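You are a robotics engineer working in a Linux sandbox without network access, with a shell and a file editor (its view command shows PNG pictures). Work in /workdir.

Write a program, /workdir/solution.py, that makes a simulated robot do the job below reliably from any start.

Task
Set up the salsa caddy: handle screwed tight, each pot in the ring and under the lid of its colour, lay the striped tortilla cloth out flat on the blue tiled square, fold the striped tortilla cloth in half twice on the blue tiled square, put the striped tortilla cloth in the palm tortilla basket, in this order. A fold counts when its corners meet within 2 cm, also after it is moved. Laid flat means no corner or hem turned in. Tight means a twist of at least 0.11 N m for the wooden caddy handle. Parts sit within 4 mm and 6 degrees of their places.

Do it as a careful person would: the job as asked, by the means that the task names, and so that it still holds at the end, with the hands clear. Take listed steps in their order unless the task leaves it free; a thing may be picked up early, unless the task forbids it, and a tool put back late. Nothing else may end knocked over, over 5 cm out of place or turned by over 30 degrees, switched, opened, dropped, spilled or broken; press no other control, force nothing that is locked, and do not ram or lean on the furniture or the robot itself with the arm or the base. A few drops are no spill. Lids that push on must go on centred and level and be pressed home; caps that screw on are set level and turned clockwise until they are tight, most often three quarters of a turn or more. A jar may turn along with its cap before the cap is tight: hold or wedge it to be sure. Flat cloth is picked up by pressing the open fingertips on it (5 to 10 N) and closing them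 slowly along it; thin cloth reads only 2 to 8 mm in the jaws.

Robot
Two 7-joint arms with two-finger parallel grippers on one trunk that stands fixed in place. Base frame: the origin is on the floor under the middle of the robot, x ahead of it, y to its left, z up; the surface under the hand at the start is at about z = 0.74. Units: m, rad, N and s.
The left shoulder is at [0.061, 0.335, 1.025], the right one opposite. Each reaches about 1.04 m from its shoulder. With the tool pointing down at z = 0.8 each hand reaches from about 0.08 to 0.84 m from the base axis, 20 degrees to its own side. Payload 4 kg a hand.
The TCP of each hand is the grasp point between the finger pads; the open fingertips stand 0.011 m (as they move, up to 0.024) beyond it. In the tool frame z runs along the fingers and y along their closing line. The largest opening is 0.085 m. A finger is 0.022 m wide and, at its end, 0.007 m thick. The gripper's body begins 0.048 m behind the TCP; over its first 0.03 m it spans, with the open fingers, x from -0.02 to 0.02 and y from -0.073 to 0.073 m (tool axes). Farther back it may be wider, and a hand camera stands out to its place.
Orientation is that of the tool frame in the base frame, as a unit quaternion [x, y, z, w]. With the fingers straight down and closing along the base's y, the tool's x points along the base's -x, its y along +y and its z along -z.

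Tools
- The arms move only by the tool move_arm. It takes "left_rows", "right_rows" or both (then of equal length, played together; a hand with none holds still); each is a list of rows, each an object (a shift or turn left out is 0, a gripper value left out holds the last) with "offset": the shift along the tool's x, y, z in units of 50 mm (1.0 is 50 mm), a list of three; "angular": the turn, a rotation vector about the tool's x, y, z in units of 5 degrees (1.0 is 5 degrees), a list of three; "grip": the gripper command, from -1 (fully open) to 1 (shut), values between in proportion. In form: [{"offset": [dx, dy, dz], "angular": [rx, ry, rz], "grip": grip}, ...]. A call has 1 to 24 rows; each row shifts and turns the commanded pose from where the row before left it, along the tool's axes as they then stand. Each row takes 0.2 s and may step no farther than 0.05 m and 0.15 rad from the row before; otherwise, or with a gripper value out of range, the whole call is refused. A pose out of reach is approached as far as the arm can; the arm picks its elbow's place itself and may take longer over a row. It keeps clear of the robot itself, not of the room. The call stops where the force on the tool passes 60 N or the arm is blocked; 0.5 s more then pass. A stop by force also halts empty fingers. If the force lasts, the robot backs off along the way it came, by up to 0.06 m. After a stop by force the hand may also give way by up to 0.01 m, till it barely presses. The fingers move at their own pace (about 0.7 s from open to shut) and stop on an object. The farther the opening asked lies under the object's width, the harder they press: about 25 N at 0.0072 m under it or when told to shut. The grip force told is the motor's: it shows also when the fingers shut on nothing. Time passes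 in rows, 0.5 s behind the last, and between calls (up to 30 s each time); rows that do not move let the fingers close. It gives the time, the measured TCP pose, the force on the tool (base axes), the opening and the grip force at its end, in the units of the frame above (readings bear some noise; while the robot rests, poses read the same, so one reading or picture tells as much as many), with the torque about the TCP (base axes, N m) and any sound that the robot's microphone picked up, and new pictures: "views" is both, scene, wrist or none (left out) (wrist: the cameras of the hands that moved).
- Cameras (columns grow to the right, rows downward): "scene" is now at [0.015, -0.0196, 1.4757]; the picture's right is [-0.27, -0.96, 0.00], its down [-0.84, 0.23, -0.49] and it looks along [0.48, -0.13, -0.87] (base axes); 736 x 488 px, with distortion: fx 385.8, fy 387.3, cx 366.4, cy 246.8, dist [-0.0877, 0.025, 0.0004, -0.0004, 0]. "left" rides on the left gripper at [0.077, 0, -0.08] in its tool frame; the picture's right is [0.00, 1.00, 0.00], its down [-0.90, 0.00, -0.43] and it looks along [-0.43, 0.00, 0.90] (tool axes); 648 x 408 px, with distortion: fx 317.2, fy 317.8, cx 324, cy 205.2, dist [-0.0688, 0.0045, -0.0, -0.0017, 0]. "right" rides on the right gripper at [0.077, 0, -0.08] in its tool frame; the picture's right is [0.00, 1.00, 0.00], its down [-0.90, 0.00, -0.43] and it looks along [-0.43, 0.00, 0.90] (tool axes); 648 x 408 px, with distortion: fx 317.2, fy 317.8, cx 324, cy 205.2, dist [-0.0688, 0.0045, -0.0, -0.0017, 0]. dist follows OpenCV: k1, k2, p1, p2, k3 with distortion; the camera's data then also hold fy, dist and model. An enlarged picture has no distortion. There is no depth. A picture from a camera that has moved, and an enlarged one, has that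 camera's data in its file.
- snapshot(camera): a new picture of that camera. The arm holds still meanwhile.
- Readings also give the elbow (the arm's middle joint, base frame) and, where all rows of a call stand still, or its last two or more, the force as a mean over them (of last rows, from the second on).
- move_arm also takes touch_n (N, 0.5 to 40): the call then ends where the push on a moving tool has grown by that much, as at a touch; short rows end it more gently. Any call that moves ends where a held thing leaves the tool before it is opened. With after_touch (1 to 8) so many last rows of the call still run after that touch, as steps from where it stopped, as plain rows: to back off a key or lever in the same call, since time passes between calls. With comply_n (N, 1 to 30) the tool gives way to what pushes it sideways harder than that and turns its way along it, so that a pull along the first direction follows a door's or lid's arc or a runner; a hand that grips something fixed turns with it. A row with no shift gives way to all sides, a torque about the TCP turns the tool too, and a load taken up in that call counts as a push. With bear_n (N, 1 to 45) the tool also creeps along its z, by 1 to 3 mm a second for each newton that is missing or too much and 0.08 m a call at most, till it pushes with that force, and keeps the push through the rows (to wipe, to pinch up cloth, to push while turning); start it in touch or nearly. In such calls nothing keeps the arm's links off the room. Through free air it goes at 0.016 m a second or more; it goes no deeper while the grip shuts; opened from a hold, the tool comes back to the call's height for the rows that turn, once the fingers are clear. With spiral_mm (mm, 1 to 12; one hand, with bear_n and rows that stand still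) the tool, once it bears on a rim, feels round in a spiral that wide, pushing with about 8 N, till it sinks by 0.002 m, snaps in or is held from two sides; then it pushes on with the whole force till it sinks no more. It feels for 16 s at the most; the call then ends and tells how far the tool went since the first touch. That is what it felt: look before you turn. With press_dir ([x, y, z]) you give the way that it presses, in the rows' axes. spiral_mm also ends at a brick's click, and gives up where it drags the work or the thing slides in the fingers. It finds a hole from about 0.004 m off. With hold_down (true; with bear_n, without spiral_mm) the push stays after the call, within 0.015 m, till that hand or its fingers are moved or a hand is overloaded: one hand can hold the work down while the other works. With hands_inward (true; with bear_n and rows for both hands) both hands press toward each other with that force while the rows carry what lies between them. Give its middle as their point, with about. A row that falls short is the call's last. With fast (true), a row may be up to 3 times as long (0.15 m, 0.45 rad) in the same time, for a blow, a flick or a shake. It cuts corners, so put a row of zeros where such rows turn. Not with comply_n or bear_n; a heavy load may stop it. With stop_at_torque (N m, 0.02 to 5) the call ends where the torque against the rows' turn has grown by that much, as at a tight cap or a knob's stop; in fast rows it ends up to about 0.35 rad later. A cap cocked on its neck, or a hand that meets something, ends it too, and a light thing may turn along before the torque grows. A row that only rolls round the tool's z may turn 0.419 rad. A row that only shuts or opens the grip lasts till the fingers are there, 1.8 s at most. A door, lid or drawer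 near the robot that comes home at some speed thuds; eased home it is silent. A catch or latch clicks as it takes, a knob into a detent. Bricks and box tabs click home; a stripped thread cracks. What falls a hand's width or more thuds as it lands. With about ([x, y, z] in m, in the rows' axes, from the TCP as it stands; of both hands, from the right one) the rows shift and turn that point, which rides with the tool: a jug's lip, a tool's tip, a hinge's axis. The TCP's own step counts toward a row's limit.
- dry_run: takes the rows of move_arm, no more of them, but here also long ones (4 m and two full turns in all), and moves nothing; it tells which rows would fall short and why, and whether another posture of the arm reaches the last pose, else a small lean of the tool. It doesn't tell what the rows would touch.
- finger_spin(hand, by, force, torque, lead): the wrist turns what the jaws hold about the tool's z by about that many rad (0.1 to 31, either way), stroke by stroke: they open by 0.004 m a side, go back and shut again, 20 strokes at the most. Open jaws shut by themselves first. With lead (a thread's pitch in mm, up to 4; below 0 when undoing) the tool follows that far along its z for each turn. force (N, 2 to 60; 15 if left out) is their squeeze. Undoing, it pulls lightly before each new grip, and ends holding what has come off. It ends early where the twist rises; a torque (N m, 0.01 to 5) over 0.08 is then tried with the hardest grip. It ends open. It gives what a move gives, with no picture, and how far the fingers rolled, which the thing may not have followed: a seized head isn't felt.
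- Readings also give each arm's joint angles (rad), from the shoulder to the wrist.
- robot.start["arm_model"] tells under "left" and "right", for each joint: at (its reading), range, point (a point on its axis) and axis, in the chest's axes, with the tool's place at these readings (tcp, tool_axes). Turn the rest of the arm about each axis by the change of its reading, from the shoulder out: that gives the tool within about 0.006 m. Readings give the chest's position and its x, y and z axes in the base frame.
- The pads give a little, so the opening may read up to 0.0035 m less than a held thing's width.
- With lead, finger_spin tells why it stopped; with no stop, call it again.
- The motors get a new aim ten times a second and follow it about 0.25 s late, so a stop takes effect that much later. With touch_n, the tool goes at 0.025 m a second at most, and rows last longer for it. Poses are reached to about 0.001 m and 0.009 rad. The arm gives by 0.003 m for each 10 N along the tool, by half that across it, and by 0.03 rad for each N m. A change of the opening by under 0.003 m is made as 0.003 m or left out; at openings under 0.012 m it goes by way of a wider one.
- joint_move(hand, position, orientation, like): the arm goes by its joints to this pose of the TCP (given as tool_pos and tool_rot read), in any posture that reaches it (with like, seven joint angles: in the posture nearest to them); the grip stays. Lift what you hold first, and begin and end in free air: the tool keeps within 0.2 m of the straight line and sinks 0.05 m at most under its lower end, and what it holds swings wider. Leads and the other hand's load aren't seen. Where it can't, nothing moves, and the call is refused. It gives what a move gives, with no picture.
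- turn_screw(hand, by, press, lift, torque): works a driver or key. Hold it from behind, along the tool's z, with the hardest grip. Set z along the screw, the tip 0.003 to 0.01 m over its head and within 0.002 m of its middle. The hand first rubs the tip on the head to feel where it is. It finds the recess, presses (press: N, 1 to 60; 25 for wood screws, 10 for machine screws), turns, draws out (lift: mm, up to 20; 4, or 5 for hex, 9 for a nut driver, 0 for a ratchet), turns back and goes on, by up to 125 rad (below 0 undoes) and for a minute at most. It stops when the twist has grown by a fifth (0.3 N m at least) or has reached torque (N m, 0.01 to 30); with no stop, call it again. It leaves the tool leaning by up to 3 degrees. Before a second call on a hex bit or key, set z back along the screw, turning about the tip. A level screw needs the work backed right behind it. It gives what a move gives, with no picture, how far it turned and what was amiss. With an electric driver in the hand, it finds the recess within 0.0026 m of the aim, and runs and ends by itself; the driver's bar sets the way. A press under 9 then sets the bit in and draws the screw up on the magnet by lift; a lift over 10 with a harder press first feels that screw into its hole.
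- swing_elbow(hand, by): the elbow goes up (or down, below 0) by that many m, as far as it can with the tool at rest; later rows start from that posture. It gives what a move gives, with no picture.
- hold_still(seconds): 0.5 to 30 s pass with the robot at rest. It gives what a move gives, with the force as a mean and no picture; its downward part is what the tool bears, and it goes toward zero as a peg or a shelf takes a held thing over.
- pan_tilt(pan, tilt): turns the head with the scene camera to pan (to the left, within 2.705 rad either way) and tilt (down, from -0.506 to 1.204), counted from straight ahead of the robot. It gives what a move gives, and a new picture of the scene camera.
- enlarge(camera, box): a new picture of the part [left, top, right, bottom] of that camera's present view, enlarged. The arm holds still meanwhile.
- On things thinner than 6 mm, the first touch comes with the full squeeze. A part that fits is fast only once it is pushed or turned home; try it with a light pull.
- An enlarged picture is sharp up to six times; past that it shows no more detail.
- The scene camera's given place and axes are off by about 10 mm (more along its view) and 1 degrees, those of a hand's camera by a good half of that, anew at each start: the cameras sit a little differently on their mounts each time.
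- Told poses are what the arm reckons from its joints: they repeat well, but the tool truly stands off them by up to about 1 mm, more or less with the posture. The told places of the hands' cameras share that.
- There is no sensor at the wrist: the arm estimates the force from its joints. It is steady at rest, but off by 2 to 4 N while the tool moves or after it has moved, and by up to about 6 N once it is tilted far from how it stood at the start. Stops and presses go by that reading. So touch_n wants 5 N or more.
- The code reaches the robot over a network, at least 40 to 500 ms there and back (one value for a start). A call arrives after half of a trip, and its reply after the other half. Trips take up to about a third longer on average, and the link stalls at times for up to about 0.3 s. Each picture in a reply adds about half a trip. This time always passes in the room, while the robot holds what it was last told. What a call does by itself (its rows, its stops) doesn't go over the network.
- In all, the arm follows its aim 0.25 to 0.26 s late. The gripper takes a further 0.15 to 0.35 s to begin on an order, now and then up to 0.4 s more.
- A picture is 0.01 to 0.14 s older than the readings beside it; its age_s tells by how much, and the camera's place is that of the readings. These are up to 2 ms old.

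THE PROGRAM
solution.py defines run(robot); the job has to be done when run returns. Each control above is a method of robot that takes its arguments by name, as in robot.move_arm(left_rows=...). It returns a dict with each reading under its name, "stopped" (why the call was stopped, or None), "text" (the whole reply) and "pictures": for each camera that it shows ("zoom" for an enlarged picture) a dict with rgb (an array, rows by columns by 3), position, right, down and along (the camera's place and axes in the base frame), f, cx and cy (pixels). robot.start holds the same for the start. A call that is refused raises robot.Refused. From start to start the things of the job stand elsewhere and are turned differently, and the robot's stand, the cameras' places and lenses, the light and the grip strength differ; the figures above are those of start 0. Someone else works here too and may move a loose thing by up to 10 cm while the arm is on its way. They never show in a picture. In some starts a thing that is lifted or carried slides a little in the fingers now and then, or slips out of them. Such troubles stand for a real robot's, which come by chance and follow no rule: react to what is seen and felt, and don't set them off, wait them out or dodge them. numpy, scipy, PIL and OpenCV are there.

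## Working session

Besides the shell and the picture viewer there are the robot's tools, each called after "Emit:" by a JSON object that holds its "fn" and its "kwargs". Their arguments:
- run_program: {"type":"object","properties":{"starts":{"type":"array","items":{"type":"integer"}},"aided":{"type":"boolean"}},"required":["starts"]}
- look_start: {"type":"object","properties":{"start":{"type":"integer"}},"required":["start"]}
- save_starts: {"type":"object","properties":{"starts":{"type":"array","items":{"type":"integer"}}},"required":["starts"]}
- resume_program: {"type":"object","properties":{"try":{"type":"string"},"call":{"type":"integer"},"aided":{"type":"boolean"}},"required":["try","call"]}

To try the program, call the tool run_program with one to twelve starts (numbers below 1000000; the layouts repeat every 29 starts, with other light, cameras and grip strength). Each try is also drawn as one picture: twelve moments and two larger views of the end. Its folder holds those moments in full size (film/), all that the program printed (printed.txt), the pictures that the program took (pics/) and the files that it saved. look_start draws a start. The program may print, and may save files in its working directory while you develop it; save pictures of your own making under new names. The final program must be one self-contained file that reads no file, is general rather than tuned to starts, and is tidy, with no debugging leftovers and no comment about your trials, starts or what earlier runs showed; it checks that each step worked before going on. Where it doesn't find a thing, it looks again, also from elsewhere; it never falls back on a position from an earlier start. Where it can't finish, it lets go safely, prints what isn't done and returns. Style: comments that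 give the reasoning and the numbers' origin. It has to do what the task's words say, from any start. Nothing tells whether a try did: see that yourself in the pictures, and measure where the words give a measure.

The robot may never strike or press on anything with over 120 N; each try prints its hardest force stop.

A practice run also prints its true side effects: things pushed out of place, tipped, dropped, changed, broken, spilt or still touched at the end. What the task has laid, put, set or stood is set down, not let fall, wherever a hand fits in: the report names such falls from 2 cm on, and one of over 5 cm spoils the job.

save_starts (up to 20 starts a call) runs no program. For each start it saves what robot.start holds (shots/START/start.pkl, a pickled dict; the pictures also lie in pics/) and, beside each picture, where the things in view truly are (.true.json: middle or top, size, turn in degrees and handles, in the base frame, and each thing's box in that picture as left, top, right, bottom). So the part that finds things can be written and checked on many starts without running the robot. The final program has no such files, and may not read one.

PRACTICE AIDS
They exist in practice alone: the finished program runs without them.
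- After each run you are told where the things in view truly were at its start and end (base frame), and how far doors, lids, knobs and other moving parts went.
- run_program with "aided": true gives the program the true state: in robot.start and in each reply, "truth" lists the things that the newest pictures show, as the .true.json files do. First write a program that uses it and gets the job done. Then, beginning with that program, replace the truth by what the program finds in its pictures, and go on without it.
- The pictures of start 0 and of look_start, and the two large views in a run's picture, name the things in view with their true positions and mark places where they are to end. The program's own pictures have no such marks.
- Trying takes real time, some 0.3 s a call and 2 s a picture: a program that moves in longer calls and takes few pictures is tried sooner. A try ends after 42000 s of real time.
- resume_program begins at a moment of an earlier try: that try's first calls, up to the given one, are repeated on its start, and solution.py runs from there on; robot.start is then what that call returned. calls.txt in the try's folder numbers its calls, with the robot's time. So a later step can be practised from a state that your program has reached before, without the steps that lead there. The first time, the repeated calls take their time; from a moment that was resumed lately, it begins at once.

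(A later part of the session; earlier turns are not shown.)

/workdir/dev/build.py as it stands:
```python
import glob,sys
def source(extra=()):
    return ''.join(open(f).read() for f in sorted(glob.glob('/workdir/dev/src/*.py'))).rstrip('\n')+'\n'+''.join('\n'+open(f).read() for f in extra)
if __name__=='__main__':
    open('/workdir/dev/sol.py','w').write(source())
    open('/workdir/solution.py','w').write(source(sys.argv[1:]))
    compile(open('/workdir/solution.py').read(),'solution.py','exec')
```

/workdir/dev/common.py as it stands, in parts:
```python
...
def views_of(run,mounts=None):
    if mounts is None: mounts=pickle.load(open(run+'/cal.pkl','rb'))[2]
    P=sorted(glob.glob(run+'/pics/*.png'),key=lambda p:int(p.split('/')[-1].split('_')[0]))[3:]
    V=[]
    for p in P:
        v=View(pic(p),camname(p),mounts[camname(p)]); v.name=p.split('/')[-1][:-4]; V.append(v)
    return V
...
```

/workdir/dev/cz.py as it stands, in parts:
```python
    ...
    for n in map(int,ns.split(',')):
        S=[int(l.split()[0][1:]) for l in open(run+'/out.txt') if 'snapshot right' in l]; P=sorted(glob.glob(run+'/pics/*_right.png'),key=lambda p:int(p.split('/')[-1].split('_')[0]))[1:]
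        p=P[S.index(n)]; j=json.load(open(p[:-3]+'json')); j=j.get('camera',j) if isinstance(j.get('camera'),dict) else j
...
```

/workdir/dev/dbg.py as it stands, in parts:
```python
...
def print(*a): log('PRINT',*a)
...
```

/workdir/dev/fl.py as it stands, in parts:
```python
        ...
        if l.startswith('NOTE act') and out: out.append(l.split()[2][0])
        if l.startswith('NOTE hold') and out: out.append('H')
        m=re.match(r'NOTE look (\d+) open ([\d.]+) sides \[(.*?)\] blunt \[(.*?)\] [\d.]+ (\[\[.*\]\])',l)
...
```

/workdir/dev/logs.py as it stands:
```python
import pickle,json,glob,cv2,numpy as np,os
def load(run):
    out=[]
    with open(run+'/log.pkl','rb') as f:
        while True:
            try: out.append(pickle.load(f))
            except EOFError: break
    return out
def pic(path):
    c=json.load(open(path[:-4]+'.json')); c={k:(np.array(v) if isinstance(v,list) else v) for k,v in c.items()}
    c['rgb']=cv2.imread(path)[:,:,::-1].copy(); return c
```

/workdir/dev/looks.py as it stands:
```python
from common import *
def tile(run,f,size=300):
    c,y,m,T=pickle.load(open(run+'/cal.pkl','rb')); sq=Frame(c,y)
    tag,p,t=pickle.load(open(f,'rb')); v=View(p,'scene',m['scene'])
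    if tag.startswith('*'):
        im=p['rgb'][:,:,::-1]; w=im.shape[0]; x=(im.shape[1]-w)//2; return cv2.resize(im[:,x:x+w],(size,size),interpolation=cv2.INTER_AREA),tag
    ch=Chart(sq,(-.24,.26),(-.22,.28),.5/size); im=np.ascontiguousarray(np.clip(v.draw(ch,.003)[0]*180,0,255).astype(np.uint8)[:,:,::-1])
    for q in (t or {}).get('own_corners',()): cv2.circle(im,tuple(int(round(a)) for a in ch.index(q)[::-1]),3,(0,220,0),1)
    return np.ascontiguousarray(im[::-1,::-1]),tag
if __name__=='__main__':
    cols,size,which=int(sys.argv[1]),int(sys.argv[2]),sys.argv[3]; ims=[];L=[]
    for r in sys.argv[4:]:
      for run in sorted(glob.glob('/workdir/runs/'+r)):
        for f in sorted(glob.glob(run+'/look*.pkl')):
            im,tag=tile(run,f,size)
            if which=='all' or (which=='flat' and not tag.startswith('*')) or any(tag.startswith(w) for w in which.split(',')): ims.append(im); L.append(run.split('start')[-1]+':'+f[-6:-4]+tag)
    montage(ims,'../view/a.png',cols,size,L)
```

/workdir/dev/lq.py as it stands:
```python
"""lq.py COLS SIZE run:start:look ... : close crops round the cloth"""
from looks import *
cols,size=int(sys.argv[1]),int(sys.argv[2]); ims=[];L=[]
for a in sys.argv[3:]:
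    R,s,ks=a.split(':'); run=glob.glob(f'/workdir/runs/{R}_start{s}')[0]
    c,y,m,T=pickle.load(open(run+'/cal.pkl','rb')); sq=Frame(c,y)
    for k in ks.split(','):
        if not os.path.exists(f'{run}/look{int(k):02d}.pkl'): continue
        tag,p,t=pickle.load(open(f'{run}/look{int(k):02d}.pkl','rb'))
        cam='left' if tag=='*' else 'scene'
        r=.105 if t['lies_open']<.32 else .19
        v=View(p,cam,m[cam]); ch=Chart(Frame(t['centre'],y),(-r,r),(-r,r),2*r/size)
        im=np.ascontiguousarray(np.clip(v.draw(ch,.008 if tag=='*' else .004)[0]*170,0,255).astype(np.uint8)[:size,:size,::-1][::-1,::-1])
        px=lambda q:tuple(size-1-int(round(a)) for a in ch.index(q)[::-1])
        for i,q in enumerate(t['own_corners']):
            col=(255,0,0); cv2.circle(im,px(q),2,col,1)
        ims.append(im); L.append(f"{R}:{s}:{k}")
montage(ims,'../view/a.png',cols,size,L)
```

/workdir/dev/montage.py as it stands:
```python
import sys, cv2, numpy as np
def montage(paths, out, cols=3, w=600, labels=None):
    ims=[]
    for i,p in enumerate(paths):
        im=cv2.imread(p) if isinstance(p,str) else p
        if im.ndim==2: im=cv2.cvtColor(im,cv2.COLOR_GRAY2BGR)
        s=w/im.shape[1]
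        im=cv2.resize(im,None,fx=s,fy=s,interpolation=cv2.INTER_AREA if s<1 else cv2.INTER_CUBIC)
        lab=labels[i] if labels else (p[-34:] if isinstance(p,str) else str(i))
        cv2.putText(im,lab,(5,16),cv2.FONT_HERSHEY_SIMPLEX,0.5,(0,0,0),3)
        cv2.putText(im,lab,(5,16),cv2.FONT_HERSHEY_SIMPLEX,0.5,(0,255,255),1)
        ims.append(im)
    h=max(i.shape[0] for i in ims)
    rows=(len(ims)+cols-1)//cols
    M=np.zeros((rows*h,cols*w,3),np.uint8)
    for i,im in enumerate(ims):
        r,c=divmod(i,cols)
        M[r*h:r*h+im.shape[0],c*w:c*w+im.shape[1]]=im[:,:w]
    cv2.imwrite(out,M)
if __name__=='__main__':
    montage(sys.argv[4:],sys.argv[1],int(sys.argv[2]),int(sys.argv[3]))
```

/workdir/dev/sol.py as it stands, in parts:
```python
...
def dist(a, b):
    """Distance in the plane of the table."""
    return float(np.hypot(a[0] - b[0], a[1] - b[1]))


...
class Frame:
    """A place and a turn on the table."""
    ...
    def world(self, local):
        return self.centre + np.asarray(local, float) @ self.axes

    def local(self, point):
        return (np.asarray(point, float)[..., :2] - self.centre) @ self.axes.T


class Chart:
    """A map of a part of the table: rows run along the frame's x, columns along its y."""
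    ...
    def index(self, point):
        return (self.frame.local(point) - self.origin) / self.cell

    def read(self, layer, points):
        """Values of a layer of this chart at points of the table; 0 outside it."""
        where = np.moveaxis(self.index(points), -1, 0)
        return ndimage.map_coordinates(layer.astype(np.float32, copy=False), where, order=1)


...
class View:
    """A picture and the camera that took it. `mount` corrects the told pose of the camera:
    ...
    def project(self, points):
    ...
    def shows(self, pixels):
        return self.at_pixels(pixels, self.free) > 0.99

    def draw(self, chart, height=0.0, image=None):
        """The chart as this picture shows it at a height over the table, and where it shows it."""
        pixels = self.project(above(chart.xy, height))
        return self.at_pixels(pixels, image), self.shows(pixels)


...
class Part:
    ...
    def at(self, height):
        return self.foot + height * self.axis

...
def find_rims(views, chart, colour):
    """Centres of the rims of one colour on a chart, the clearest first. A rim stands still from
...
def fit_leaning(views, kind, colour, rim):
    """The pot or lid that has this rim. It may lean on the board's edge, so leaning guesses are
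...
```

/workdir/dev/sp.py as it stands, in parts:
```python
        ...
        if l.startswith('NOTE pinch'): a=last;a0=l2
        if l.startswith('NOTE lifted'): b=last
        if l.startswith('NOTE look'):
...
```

View /workdir/view/a.png

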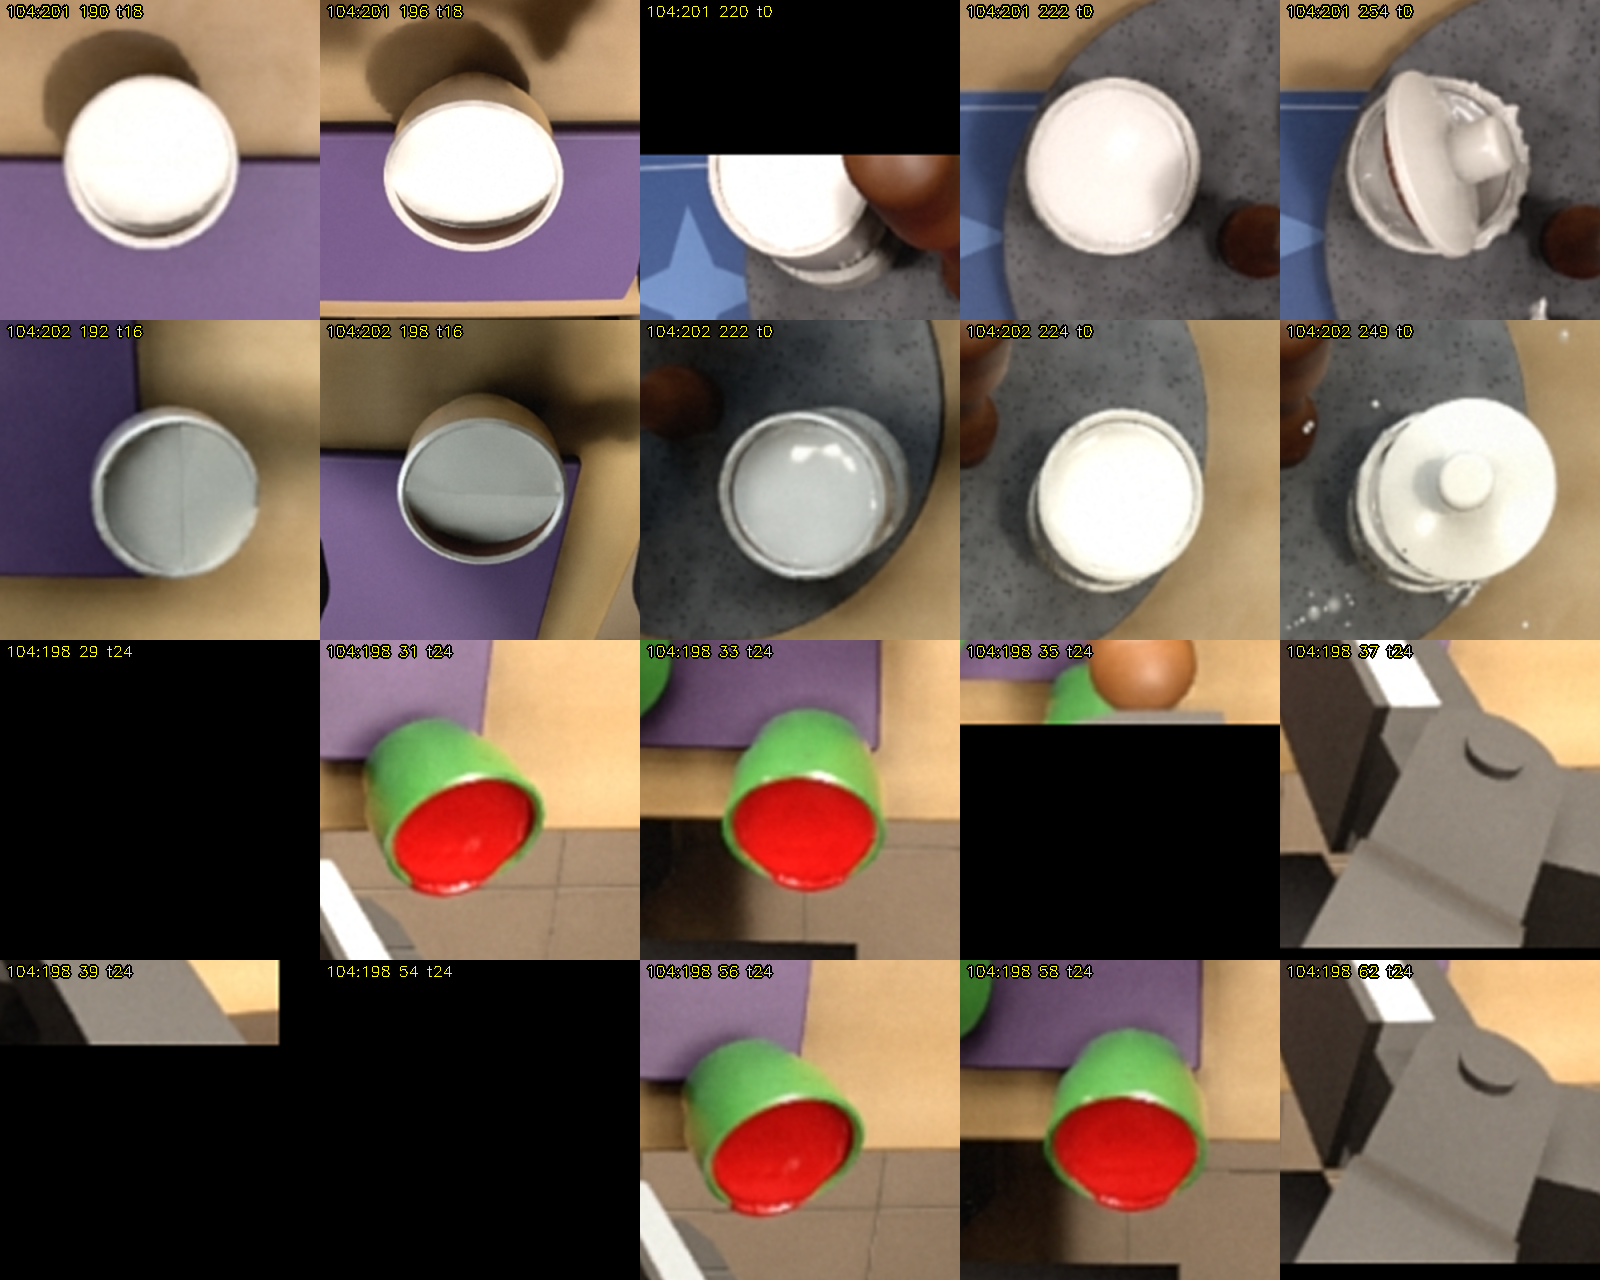

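```bash
cd /workdir/dev; for d in ../runs/*; do s=${d##*start}; m=$((s%29)); if [ $m -eq 27 -o $m -eq 28 ] && [ -f $d/out.txt ]; then echo "${d##*/} L$m $(grep 'NOTE closer white pot' $d/out.txt | head -1 | awk '{print $6}') | $(grep -h '^C\?END white pot lid' $d/out.txt | cut -c18-) | $(grep -h 'ST \|NOTE act\|PRINT' $d/out.txt | head -6 | cut -c1-70| tr '\n' ';')"; fi; done; for f in y4 y5 y6 y7; do echo == $f; cat $f.py | cut -c1-200; done
```

```text
006_start27 L27  |  | 
006_start28 L28  |  | 
009_start27 L27  |  [0.424, -0.057, 0.759] 13 [0.737, 0.781] | PRINT place: the base is no longer where it was seen;PRINT place: the base is no longer where it was seen;PRINT place: the base is no longer where it was seen;
010_start27 L27 t19/18 |  [0.424, -0.057, 0.759] 13 [0.737, 0.781] | PRINT place: the green lid is not seen in its place;PRINT place: the fingers met something on the way to the green lid;PRINT place: the green lid is no longer where it was seen;
028_start85 L27 t18/18 | d [0.707, -0.057, 0.809] 0 [0.794, 0.824] | NOTE act CADDY@696;NOTE act S0:40;PRINT flatten: a pose was out of reach;NOTE act S1:35;NOTE act S2:15x;NOTE act S3:15;
028_start86 L28 t15/16 |  | PRINT mount_handle: the handle was not seen standing;PRINT mount_handle: the handle was not seen standing;PRINT place: the handle was not seen standing;PRINT place: the handle was not seen standing;PRINT place: the red lid is not seen in its place;PRINT place: the base is no longer where it was seen;
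029_start85 L27  |  | 
030_start85 L27  |  | 
031_start85 L27  |  | 
032_start85 L27  |  | 
033_start85 L27  |  | 
034_start85 L27  |  | 
035_start85 L27  |  [0.424, -0.057, 0.759] 13 [0.737, 0.781] | PRINT place: the red lid is not seen in its place;PRINT place: stopped in row 12 (right hand): the held thing left the t;
036_start85 L27  |  | 
037_start85 L27 t18/18 |  [0.707, -0.058, 0.778] 0 [0.763, 0.793] | 
038_start85 L27  |  | 
039_start85 L27  |  | 
040_start85 L27  |  | 
041_start85 L27  |  | 
042_start85 L27  |  | 
043_start85 L27  |  | 
044_start85 L27  |  [0.708, -0.057, 0.809] 0 [0.794, 0.824] | 
045_start85 L27 t18/18 |  [0.708, -0.057, 0.809] 0 [0.794, 0.824] | 
046_start85 L27  |  | 
047_start85 L27  |  | 
048_start85 L27  |  | 
049_start85 L27  |  | 
050_start85 L27 t18/18 |  [0.707, -0.056, 0.809] 0 [0.794, 0.824] | 
050_start86 L28 t15/16 |  [0.592, -0.324, 0.807] 127 [0.766, 0.849] | 
051_start86 L28  |  | 
052_start85 L27  |  | 
053_start85 L27  |  | 
054_start86 L28 t12/13 |  [0.514, -0.265, 0.809] 0 [0.794, 0.824] | 
104_start201 L27 t19/18 | d [0.708, -0.062, 0.818] 63 [0.776, 0.86] | NOTE act CADDY@588;NOTE act S1:18;NOTE act S4:14x;NOTE act S4:14;NOTE act fold_first;NOTE act fold_second;
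104_start202 L28 t16/16 | d [0.608, -0.32, 0.814] 18 [0.787, 0.84] | PRINT place: the white lid is not seen in its place;NOTE act CADDY@735;NOTE act S3:39;NOTE act fold_first;NOTE act fold_second;NOTE act put_away;
== y4
def run(robot):
    rig=Rig(robot); h='right'
    z=lambda:rig.call('enlarge',camera=h,box=[204,140,444,360])
    rot=rig.rot(h); seat=np.append(rig.pos(h)[:2],.8332); out=rot[:,0]
    H=seat+.0285*out+(0.8-seat[2])*UP
    def pose(t,dz,du=0):
        R=turned(t*np.cross(UP,out)); return H+R@(seat-H)+dz*UP+du*out,R@rot
    exec(CODE)
    z(); rig.go(h,opening=.036)
    rig.go(h,rig.shifted(h,.04*UP),.2,opening=.08); z()
== y5
def run(robot):
    rig,sq=resumed(robot)
    try:
        caddy=Caddy(rig,sq); caddy.lidded={'red','green'}
        for kind,colour in (('pot','white'),('lid','white')): persist(caddy.place,kind,colour,tries=2)
    except Exception: log(_tb.format_exc())
    for n in ['stone caddy base',*NAME.values()]: log('END',n,TRUTH[n]['centre'],TRUTH[n]['tilt'],TRUTH[n]['foot_top_z'])
== y6
def run(robot):
    rig,sq=resumed(robot); h='right'
    z=lambda:rig.call('enlarge',camera=h,box=[174,108,474,408])
    try:
        c=Caddy(rig,sq)
        rig.go(h,opening=.072); rig.go(h,rig.shifted(h,-.05*rig.rot(h)[:,2]),.06); rig.go(h,rig.raised(h,.2))
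        L=c.survey(); pot,lid=L.loose['pot','white'],L.loose['lid','white']
        c.look_closer(pot); yaw=c.grasp_yaw(pot,0.); goal=pot.at(.036)
        c.pick(lid,wrist_turn(h,goal,yaw)); c.follow(c.route(lid,pot.at(.06),yaw))
        rig.go(h,c.holding_at(pot.at(.056),yaw,pot.axis),.04); z()
        log('touch',rig.go(h,c.holding_at(pot.at(.0355),yaw,pot.axis),.012,touch_n=5)); z()
        rig.go(h,opening=.036); rig.go(h,rig.shifted(h,.04*pot.axis),.05); z()
        log('POT',TRUTH['white cream pot'],TRUTH['white pot lid'])
        del L.loose['lid','white']; c.look_closer=lambda p:None
        goal=above(L.rings['white'],PLATE); yaw=heading(L.stud-goal); turn=wrist_turn(h,goal,yaw)
        c.bring(pot,goal,yaw-turn+np.clip(turn,-2.7,2.7)); z()
        del c.look_closer
        c.lidded.add('white'); c.layout=None; c.push_home=c.lower
        for colour in ('red','green'): c.place('lid',colour)
    except Exception: log(_tb.format_exc())
    for n in ['stone caddy base',*NAME.values()]: log('END',n,TRUTH[n]['centre'],TRUTH[n]['tilt'],TRUTH[n]['foot_top_z'])
== y7
def run(robot):
    rig=Rig(robot); h='right'
    z=lambda:rig.call('enlarge',camera=h,box=[224,190,424,360])
    yaw,lean=yaw_and_lean(rig.rot(h)); pos=rig.pos(h)+.04*UP
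    rig.go(h,rig.shifted(h,.02*UP),.02)
    for a in (0,8,16,22,28,34,40):
        rig.go(h,(pos,pointing_down(yaw,-unit(lean)*np.radians(a))),.04); rig.call('hold_still',seconds=3); log('hold',a); z()
```

```bash
cd /workdir/dev; for d in ../runs/0{29,3?,4?,5[1-4]}_start8[56]; do echo "== ${d##*/}: $(grep -A3 '^CODE' $d/solution.py | sed '/^def run/,$d' | cut -c1-260 | tr '\n' ' ') calls $(wc -l < $d/calls.txt) $(ls $d/pics | grep -c zoom.png)"; done; grep -v "^  #" ../runs/051_start86/out.txt | cut -c1-300 | tail -12
```

```text
== 029_start85:  calls 173 0
== 030_start85:  calls 194 0
== 031_start85:  calls 197 0
== 032_start85:  calls 194 0
== 033_start85:  calls 195 0
== 034_start85:  calls 195 0
== 035_start85:  calls 240 0
== 036_start85:  calls 163 0
== 037_start85:  calls 282 0
== 038_start85:  calls 195 0
== 039_start85:  calls 200 0
== 040_start85: CODE='rig.go(h,rig.shifted(h,-.0205*UP),.11)'   calls 190 0
== 041_start85: CODE='rig.go(h,pose(0,.04),.11); rig.go(h,pose(0,-.004),.25)'   calls 191 0
== 042_start85: CODE=''' for up,over in ((40,4),(38,6),(42,2),(35,9),(44,5),(30,4),(32,2),(28,6),(25,4),(22,4),(20,4),(18,6),(15,5),(13.6,10)):     rig.go(h,pose(0,.012),.03); rig.go(h,pose(0,up/1e3),.1); rig.call('hold_still',seconds=2)     rig.go(h,pose(0,-over/1e3),.25); log('hold',up,over); z()  calls 224 0
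== 043_start85: CODE=''' for up,stop in ((25,8),(25,4),(50,8),(50,5),(50,3)):     rig.go(h,pose(0,up/1e3),.1); rig.call('hold_still',seconds=1)     rig.go(h,pose(0,stop/1e3),.25); log('hold',up,stop); z(); rig.call('hold_still',seconds=3)  calls 216 0
== 044_start85:  calls 272 0
== 045_start85:  calls 256 0
== 046_start85:  calls 159 0
== 047_start85: CODE=''' rig.go(h,rig.shifted(h,-.0215*UP),.12) '''   calls 246 0
== 048_start85: CODE=''' rig.go(h,rig.shifted(h,-.0135*UP),.012); z(); rig.go(h,opening=.036); rig.call('hold_still',seconds=2) '''   calls 249 0
== 049_start85: CODE=''' rig.go(h,rig.shifted(h,-.0115*UP),.012); rig.go(h,opening=.036); z() for up in (.0065,.005,.004,.003):     rig.go(h,pose(0,.001),.02); rig.move(Leg({h:None},opening=(.036,.016),rows=3),Leg({h:None},opening=0))  calls 280 0
== 051_start86: CODE=''' rig.move(Leg({h:rig.shifted(h,-.010*UP)},.02),Leg({h:rig.shifted(h,-.0162*UP)},.003)); z(); rig.go(h,opening=.036); rig.call('hold_still',seconds=2) '''   calls 240 0
== 052_start85: CODE=''' rig.move(Leg({h:rig.shifted(h,-.010*UP)},.02),Leg({h:rig.shifted(h,-.0162*UP)},.003)); z(); rig.go(h,opening=.036); rig.call('hold_still',seconds=2) '''   calls 249 0
== 053_start85:  calls 175 0
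== 054_start86:  calls 253 0ls: cannot access '../runs/029_start85/pics': No such file or directory
ls: cannot access '../runs/030_start85/pics': No such file or directory
ls: cannot access '../runs/031_start85/pics': No such file or directory
ls: cannot access '../runs/032_start85/pics': No such file or directory
ls: cannot access '../runs/033_start85/pics': No such file or directory
ls: cannot access '../runs/034_start85/pics': No such file or directory
ls: cannot access '../runs/035_start85/pics': No such file or directory
ls: cannot access '../runs/036_start85/pics': No such file or directory
ls: cannot access '../runs/037_start85/pics': No such file or directory
ls: cannot access '../runs/038_start85/pics': No such file or directory
ls: cannot access '../runs/039_start85/pics': No such file or directory
ls: cannot access '../runs/040_start85/pics': No such file or directory
ls: cannot access '../runs/041_start85/pics': No such file or directory
ls: cannot access '../runs/042_start85/pics': No such file or directory
ls: cannot access '../runs/043_start85/pics': No such file or directory
ls: cannot access '../runs/044_start85/pics': No such file or directory
ls: cannot access '../runs/045_start85/pics': No such file or directory
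ls: cannot access '../runs/046_start85/pics': No such file or directory
ls: cannot access '../runs/047_start85/pics': No such file or directory
ls: cannot access '../runs/048_start85/pics': No such file or directory
ls: cannot access '../runs/049_start85/pics': No such file or directory
ls: cannot access '../runs/051_start86/pics': No such file or directory
ls: cannot access '../runs/052_start85/pics': No such file or directory
ls: cannot access '../runs/053_start85/pics': No such file or directory
ls: cannot access '../runs/054_start86/pics': No such file or directory
```

```bash
cd /workdir/dev; for r in 104_start201 104_start202 050_start86 050_start85 054_start86 104_start199; do echo $r; python3 - $r <<'E'
import re,sys
L=open('/workdir/runs/%s/out.txt'%sys.argv[1]).read().split('\n'); p=(0,0); o=[]
for l in L:
    if 'CADDY@' in l: break
    m=re.match(r'  #(\d+) (\w+) t=([\d.]+) real=(\d+)',l)
    if m:
        t,r=float(m.group(3)),int(m.group(4))
        if t-p[0]>2.2: o.append('%s:%.1f'%(m.group(1),(r-p[1])/(t-p[0])))
        p=t,r
    elif l.startswith(('NOTE seat','NOTE closer')): o.append('['+' '.join(l.split()[1:4])+']')
print(' '.join(o[-60:]))
E
done; python3 cz.py 104:199 white_cream 29,31,33 104:200 white_cream 29,31 104:202 white_cream 31,33,192,194,196 104:201 white_cream 31,37,39,192,194 2>&1 | tail -1
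```

```text
104_start201
120:2.0 121:2.0 124:2.3 [seat green lid] 127:1.2 129:1.2 133:1.2 135:1.3 137:1.2 139:1.4 140:1.1 144:1.3 146:2.1 149:2.4 [seat red pot] 152:0.9 158:0.8 160:1.3 164:1.4 166:1.7 168:1.5 170:1.9 171:1.8 174:2.0 [seat red lid] 177:1.1 179:1.2 183:1.2 189:1.7 [closer white pot] 199:1.7 200:6.8 201:10.9 202:2.6 203:7.0 204:7.0 205:8.4 208:12.4 [seat white pot] 210:4.2 211:1.1 213:2.0 217:1.6 219:1.7 223:1.9 224:1.6 228:1.4 [closer white lid] 230:1.7 234:2.1 235:2.0 236:2.3 237:1.9 240:19.2 [seat white lid] 242:54.4 243:1.1 247:1.7 249:1.6 255:1.8
104_start202
[seat red lid] 178:1.2 180:1.7 182:1.0 184:1.3 186:1.1 188:1.1 190:1.4 191:1.3 [closer white pot] 197:1.3 199:1.1 201:2.0 202:5.0 203:8.9 204:2.9 205:7.8 206:3.7 207:2.5 210:2.6 [seat white pot] 212:1.3 214:1.1 215:1.3 217:1.3 219:1.3 221:1.3 223:1.4 227:1.6 229:1.3 233:2.1 234:1.9 237:10.3 [seat white lid] 240:1.4 242:1.7 244:2.0 246:1.7 248:1.8 252:1.9 253:1.6 255:1.7 257:1.7 259:1.6 263:1.8 265:2.0 267:1.9 [closer white lid] 271:1.5 273:1.7 276:19.2 277:2.1 280:2.3 [seat white lid] 283:17.5 285:2.3 287:2.0 289:1.3 293:1.8 295:1.9
050_start86
101:0.7 107:1.2 113:1.2 115:1.3 117:1.5 119:1.5 120:1.3 123:1.6 [seat green lid] 126:1.0 132:1.2 134:1.3 136:1.7 138:0.9 139:1.2 145:1.7 146:1.6 149:2.1 [seat red pot] 152:0.9 154:1.2 158:1.2 160:1.2 162:1.3 164:1.3 166:1.0 170:1.3 171:1.3 175:1.9 [seat red lid] 178:0.8 184:1.1 186:1.2 188:1.3 190:1.3 [closer white pot] 197:0.7 198:0.8 202:1.4 203:6.1 204:5.2 208:6.8 [seat white pot] 211:1.4 215:1.5 217:1.9 219:2.2 221:1.7 223:1.7 225:2.2 227:1.9 229:2.0 230:2.4 [seat white lid] 237:1.0 238:1.0 240:1.5 244:1.2 246:1.7 248:1.7
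050_start85
[seat red pot] 151:0.8 152:0.9 154:1.4 156:1.1 158:0.9 160:1.2 162:1.1 164:1.1 166:1.0 170:1.4 171:1.3 174:1.9 [seat red lid] 176:0.9 177:0.8 179:1.0 181:1.0 183:1.1 185:0.9 187:1.2 189:1.3 191:1.3 193:1.3 [closer white pot] 195:1.0 197:1.4 199:1.0 200:8.1 201:5.3 202:4.9 204:4.2 205:4.6 [seat white pot] 207:1.3 208:1.2 210:1.7 212:1.7 214:1.7 216:1.7 218:1.5 220:1.9 222:1.7 224:1.7 [closer white lid] 227:1.2 228:1.3 230:1.5 232:1.7 233:1.9 234:2.1 235:1.7 [seat white lid] 240:1.0 241:0.8 243:1.0 245:1.1 247:1.4 249:1.2 251:1.3
054_start86
1:1.1 2:7.5 14:1.2 [closer white pot] 21:1.0 23:1.3 26:10.3 27:21.3 28:4.8 29:19.3 30:7.1 31:6.4 34:7.3 [seat white pot] 38:0.9 39:1.3 41:1.2 45:1.5 51:1.3 53:1.2 55:1.2 57:1.6 61:8.6 [seat white lid] 65:0.9 66:1.3 68:1.2 72:1.2 74:1.3
104_start199
121:1.9 122:1.7 125:2.2 [seat green lid] 127:1.3 128:0.9 130:1.2 132:1.4 134:1.3 138:1.4 140:1.3 141:1.4 143:1.1 145:1.6 147:1.9 151:2.3 [seat white pot] 154:1.0 156:0.9 158:1.5 160:1.0 166:1.3 167:0.9 169:1.1 173:1.8 174:1.9 177:2.1 [seat white lid] 180:1.0 182:1.2 184:1.1 186:1.2 190:1.3 192:1.5 193:1.0 195:1.5 197:1.3 199:2.5 200:2.4 203:2.5 [seat red pot] 205:0.9 206:1.0 208:1.7 210:0.9 212:1.3 214:1.0 218:1.4 220:0.9 222:1.7 224:1.6 227:2.5 [seat red lid] 230:0.8 232:1.0 234:1.3 236:1.2 238:1.0 240:0.9 242:1.2
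```

```bash
cd /workdir/dev; cat common.py t_l2.py | cut -c1-220; sed -n 1,148p src/10_camera.py | grep -n "def \|class "
```

```text
import sys,time; sys.path.insert(0,'/workdir/dev')
import build; exec(build.source())
from logs import *
from montage import montage
np.set_printoptions(precision=3,suppress=True,linewidth=200)
def camname(p):
    c=p.split('_')[-1][:-4]; return 'scene' if c=='zoom' else c
def survey(run):
    c,y,m,T=pickle.load(open(run+'/cal.pkl','rb'))
    P=sorted(glob.glob(run+'/pics/*.png'))[3:]
    return Frame(c,y),[View(pic(p),camname(p),m[camname(p)]) for p in P],T
def bgr(a): return np.ascontiguousarray(np.clip(a*180,0,255).astype(np.uint8)[::-1,::-1,::-1])
SURVEYS=sorted(glob.glob('/workdir/runs/006_*'))
def crop(v,p,r,curves=(),size=240,layer=None):
    c=v.project(np.array([p]))[0]; w=r*v.focal[0]/np.linalg.norm(p-v.pos); s=size/2/w
    M=np.array([[s,0,size/2-s*c[0]],[0,s,size/2-s*c[1]]])
    src=v.picture['rgb'][:,:,::-1] if layer is None else np.dstack([np.clip(layer*300,0,255).astype(np.uint8)]*3)
    im=cv2.warpAffine(np.ascontiguousarray(src),M,(size,size),flags=cv2.INTER_CUBIC)
    for P,col in curves:
        for q in v.project(P)@M[:,:2].T+M[:,2]: cv2.circle(im,tuple(int(round(a)) for a in q),1,col,-1)
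    return im
def views_of(run,mounts=None):
    if mounts is None: mounts=pickle.load(open(run+'/cal.pkl','rb'))[2]
    P=sorted(glob.glob(run+'/pics/*.png'),key=lambda p:int(p.split('/')[-1].split('_')[0]))[3:]
    V=[]
    for p in P:
        v=View(pic(p),camname(p),mounts[camname(p)]); v.name=p.split('/')[-1][:-4]; V.append(v)
    return V
NOTES=[]
def note(*a): NOTES.append(a)
def truth0(s):
    T={}
    for f in glob.glob(f'/workdir/shots/{s}/pics/*.true.json'):
        j=json.load(open(f)); j=j if isinstance(j,list) else j.get('things',j)
        for t in j: T[t['name']]=t
    return T
from common import *
ims=[];L=[]
for r in ('010_start24','009_start24'):
    run='/workdir/runs/'+r
    V=views_of(run); T=pickle.load(open(run+'/cal.pkl','rb'))[3]; c=np.array(T['green salsa pot']['centre'])
    W=[v for v in V if v.camera=='right' and v.shows(v.project(np.array([c])))[0]]
    for v in W[-16:]: ims.append(crop(v,c,0.06,size=240)); L.append(v.name)
montage(ims,'../view/a.png',8,240,L)
9:def balanced(rgb):
18:class View:
22:    def __init__(self, picture, camera, mount=np.zeros(6)):
32:    def rgb(self):
36:    def free(self):
45:    def project(self, points):
56:    def at_pixels(self, pixels, image=None):
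62:    def shows(self, pixels):
65:    def draw(self, chart, height=0.0, image=None):
78:def find_square(view):
93:def star_pixels(view, square):
120:def calibrate(views, square):
128:    def unpack(x):
131:    def misfit(x):
```

```bash
cd /workdir/dev; cat > t_l3.py <<'E'
from common import *
run='/workdir/runs/104_start198'
c,y,m,T=pickle.load(open(run+'/cal.pkl','rb')); sq=Frame(c,y)
V=[v for v in views_of(run) if v.camera=='right']
S=[int(l.split()[0][1:]) for l in open(run+'/out.txt') if 'snapshot right' in l]
t=T['green salsa pot']; print(t['centre'],sq.local(np.array(t['centre'])),sq.centre)
ch=Chart(sq,(-.26,.34),(-.68,.12),.0025)
for a,n in ((29,6),(54,6),(67,8),(84,6)):
    W=V[S.index(a):S.index(a)+n]
    rims=find_rims(W,ch,'green'); print(a,[int(v.shows(v.project(np.array([t['centre']])))[0]) for v in W],[r.round(3) for r in rims])
    for r in rims:
        if dist(r,np.array(t['centre']))<.04:
            for k in ('pot','lid'):
                p=fit_leaning(W,k,'green',r); print('   ',k,p.support,np.degrees(p.tilt),p.at(.021)-t['centre'])
E
timeout 250 python3 t_l3.py
```

```text
[0.274, -0.446, 0.767] [-0.191 -0.475] [0.465 0.029]
29 [0, 1, 1, 0, 0, 0] [array([ 0.322, -0.366,  0.756]), array([ 0.587, -0.316,  0.764]), array([ 0.267, -0.446,  0.78 ])]
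    pot 0.6631578947368421 28.016441580048678 [-0.009 -0.004 -0.012]
    lid 0.6016082763671875 33.79645023580817 [ 0.004 -0.007  0.031]
54 [0, 1, 1, 0, 0, 0] [array([ 0.322, -0.366,  0.756]), array([ 0.587, -0.316,  0.772]), array([ 0.27 , -0.443,  0.756])]
    pot 0.6422749232578945 29.043061287109005 [-0.01  -0.002 -0.016]
    lid 0.6000231424967448 47.90842072978913 [0.023 0.004 0.095]
67 [0, 0, 1, 1, 1, 1, 1, 0] [array([ 0.322, -0.366,  0.756]), array([ 0.587, -0.316,  0.764]), array([ 0.27 , -0.448,  0.756])]
    pot 0.6143729815344593 36.14216124301605 [-0.009 -0.008 -0.014]
    lid 0.46187911290845435 12.821134057372868 [-0.001  0.     0.01 ]
84 [0, 1, 1, 0, 0, 0] [array([ 0.322, -0.366,  0.756]), array([ 0.587, -0.316,  0.764]), array([ 0.27 , -0.446,  0.756])]
    pot 0.6733893273581921 33.29104934317036 [-0.011 -0.002 -0.014]
    lid 0.44 32.00100676683988 [0.009 0.004 0.024]
```

```bash
cd /workdir/dev; cat > ll.py <<'E'
import sys,re,numpy as np
for a in sys.argv[1:]:
    r,s,ks=a.split(':'); ks=set(ks.split(','))
    for l in open(f'/workdir/runs/{r}_start{s}/out.txt'):
        if l.startswith('NOTE look') and l.split()[2] in ks:
            m=re.search(r'([\d.]+) (\[\[.*\]\])',l); c=np.array(eval(m.group(2)))
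            q=c[[np.argmax(c[:,:2]@d) for d in ((1,1),(-1,1),(-1,-1),(1,-1))]]
            print(s,re.sub(r'\. *',' ',l[10:m.start()]).replace('0 9','.9').replace('0 8','.8'),'|',m.group(1),np.linalg.norm((q-np.roll(q,-1,0))[:,:2],axis=1).round().astype(int),q.tolist())
E
python3 ll.py 104:199:14 104:204:6,7,8,9 104:205:24,26,28,30,32,35 104:206:9,12,15,17 104:217:25,27,30,33; python3 lq.py 5 320 104:199:14 104:204:6,7,8,9 104:205:24,26,28,30,32 104:206:9,12,15,17 104:217:25,27,30,33 104:205:35
```

```text
199 14 open .98 str .94 sides [291 290 291 293 ] blunt [ 3 10 3 5 ]  | 0.98 [275 282 294 293] [[144, 144, 1], [-131, 129, 1], [-147, -153, 7], [147, -149, 1]]
204 6 open .97 str .93 sides [290 286 291 295 ] blunt [ 4 5 31 3 ]  | 0.97 [292 247 259 296] [[150, 144, 1], [-142, 147, 7], [-113, -98, 19], [140, -152, 1]]
204 7 open .98 str .93 sides [297 286 291 293 ] blunt [ 2 33 2 3 ]  | 0.98 [257 256 294 293] [[143, 146, 9], [-111, 107, 20], [-152, -146, 1], [142, -147, 1]]
204 8 open .98 str .93 sides [294 290 290 296 ] blunt [ 4 7 31 3 ]  | 0.98 [290 253 263 296] [[144, 148, 1], [-146, 146, 9], [-114, -105, 21], [145, -148, 1]]
204 9 open .98 str .94 sides [294 286 292 298 ] blunt [ 4 32 1 4 ]  | 0.98 [257 259 293 292] [[144, 140, 10], [-111, 110, 22], [-152, -146, 1], [141, -152, 1]]
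205 24 open .97 str .93 sides [286 295 291 286 ] blunt [ 1 4 11 3 ]  | 0.98 [289 285 283 294] [[138, 158, 5], [-151, 159, 4], [-136, -126, 12], [147, -136, 1]]
205 26 open .99 str .94 sides [292 293 292 291 ] blunt [ 4 12 2 5 ]  | 0.98 [281 283 293 293] [[141, 157, 4], [-140, 146, 11], [-154, -137, 1], [139, -136, 1]]
205 28 open .99 str .93 sides [291 297 289 291 ] blunt [ 4 4 12 6 ]  | 1.0 [293 285 279 293] [[143, 168, 1], [-150, 173, 4], [-141, -112, 9], [138, -125, 1]]
205 30 open .99 str .94 sides [292 292 290 293 ] blunt [ 4 12 4 5 ]  | 1.0 [282 283 290 294] [[144, 165, 5], [-138, 153, 10], [-148, -130, 1], [142, -129, 1]]
205 32 open .98 str .93 sides [290 295 287 290 ] blunt [ 4 4 12 6 ]  | 0.97 [290 285 278 294] [[143, 166, 1], [-147, 167, 4], [-134, -118, 9], [144, -128, 1]]
205 35 open .99 str .94 sides [291 293 292 293 ] blunt [ 3 11 4 4 ]  | 1.0 [285 285 294 296] [[141, 163, 2], [-144, 152, 11], [-154, -133, 1], [140, -133, 1]]
206 9 open .97 str .94 sides [289 285 292 297 ] blunt [ 4 27 2 3 ]  | 0.98 [273 275 295 297] [[145, 144, 1], [-128, 133, 27], [-153, -141, 3], [142, -153, 1]]
206 12 open .99 str .93 sides [291 294 294 289 ] blunt [ 2 3 14 2 ]  | 0.98 [291 284 287 292] [[142, 141, 1], [-149, 143, 1], [-140, -141, 16], [147, -151, 1]]
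206 15 open 1 00 str .94 sides [292 292 295 295 ] blunt [ 3 13 3 5 ]  | 0.99 [280 286 294 296] [[146, 148, 1], [-134, 138, 11], [-153, -147, 1], [141, -148, 1]]
206 17 open 1 00 str .93 sides [295 295 292 293 ] blunt [ 5 3 13 3 ]  | 0.99 [295 285 285 294] [[140, 147, 1], [-155, 145, 1], [-139, -140, 12], [146, -147, 1]]
217 25 open .99 str .94 sides [290 293 295 291 ] blunt [ 4 4 2 10 ]  | 0.98 [294 293 281 270] [[153, 134, 9], [-141, 143, 1], [-142, -150, 1], [139, -136, 9]]
217 27 open .98 str .93 sides [294 290 286 296 ] blunt [1.8 3 4 ]  | 0.99 [274 293 288 283] [[133, 140, 9], [-140, 160, 8], [-149, -133, 1], [139, -143, 1]]
217 30 open .99 str .94 sides [291 288 292 295 ] blunt [ 2 12 2 4 ]  | 0.98 [283 276 295 294] [[143, 134, 1], [-139, 115, 9], [-145, -161, 8], [150, -160, 1]]
217 33 open 1 00 str .95 sides [293 293 293 292 ] blunt [ 3 2 12 1 ]  | 1.0 [290 284 279 295] [[141, 146, 1], [-149, 147, 1], [-138, -137, 11], [141, -149, 7]]
```

View /workdir/view/a.png

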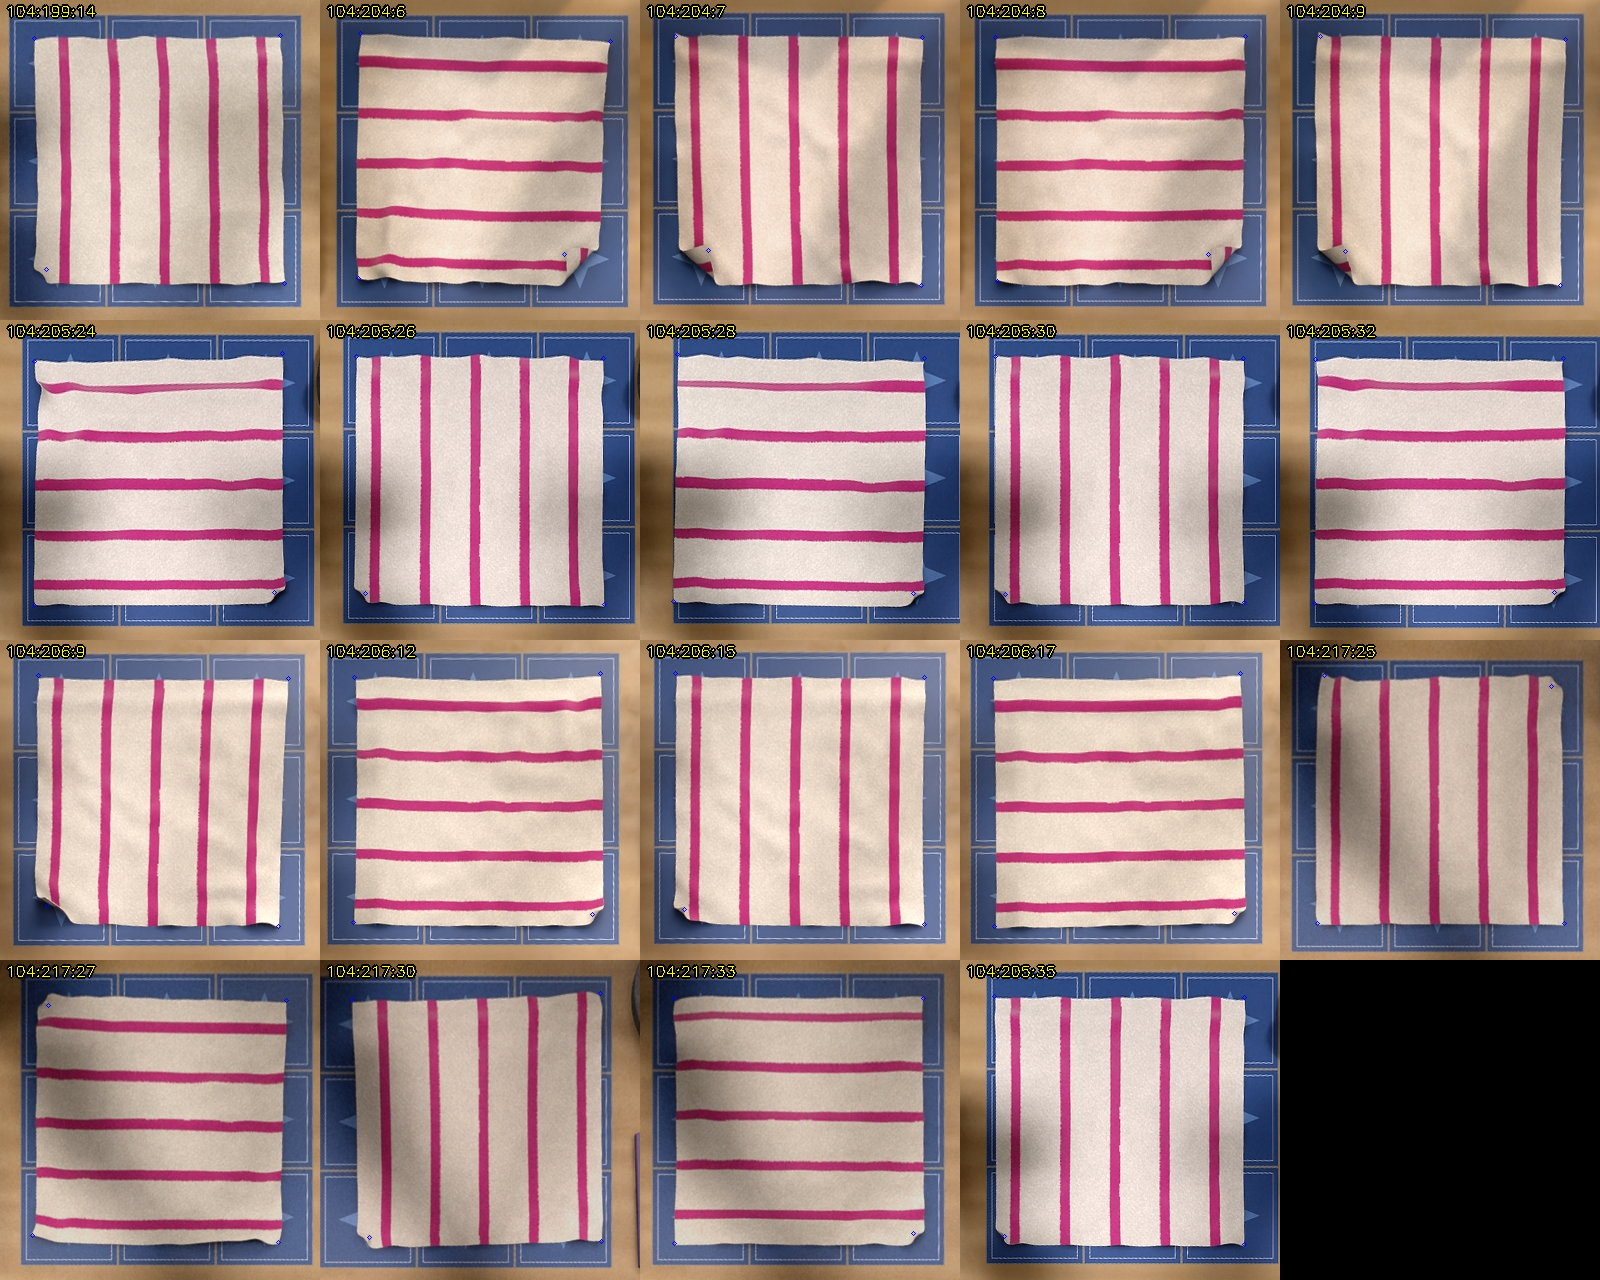

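```bash
cd /workdir/dev; cat > lh.py <<'E'
"""lh.py COLS SIZE run:start:looks : square views with the holds drawn"""
from looks import *
import re
cols,size=int(sys.argv[1]),int(sys.argv[2]); ims=[];L=[]
for a in sys.argv[3:]:
    R,s,ks=a.split(':'); run=glob.glob(f'/workdir/runs/{R}_start{s}')[0]
    c,y,m,T=pickle.load(open(run+'/cal.pkl','rb')); sq=Frame(c,y)
    H={};P={}
    for l in open(run+'/out.txt'):
        if l.startswith('NOTE look'): k=l.split()[2]
        if l.startswith('NOTE hold'): H[k]=eval(re.search(r'\[\[.*\]\]',l).group(0))
        if l.startswith('NOTE lifted'): P[k]=[round(x*1e3,1) for x in eval(l[12:])]
    for k in ks.split(','):
        tag,p,t=pickle.load(open(f'{run}/look{int(k):02d}.pkl','rb'))
        r=.22; v=View(p,'scene',m['scene']); ch=Chart(sq,(-r,r),(-r,r),2*r/size)
        im=np.ascontiguousarray(np.clip(v.draw(ch,.004)[0]*170,0,255).astype(np.uint8)[:size,:size,::-1][::-1,::-1])
        px=lambda q:tuple(size-1-int(round(a)) for a in ch.index(q)[::-1])
        for i,q in enumerate(t['own_corners']): cv2.circle(im,px(q),3,(255,0,0),1)
        for q in H.get(k,()): cv2.circle(im,px(sq.world(q)),5,(0,200,0),2)
        ims.append(im); L.append(f"{s}:{k} {P.get(k,'')}")
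montage(ims,'../view/a.png',cols,size,L)
E
python3 lh.py 6 266 104:200:9,10,11 104:201:9,10,11,12,13,14 104:204:19,20,21,22,23 104:205:10 104:206:24,25,26 104:207:19,24,25,26,27,28,29,30,31 104:203:18,19,20
```

```text
(no output)
```

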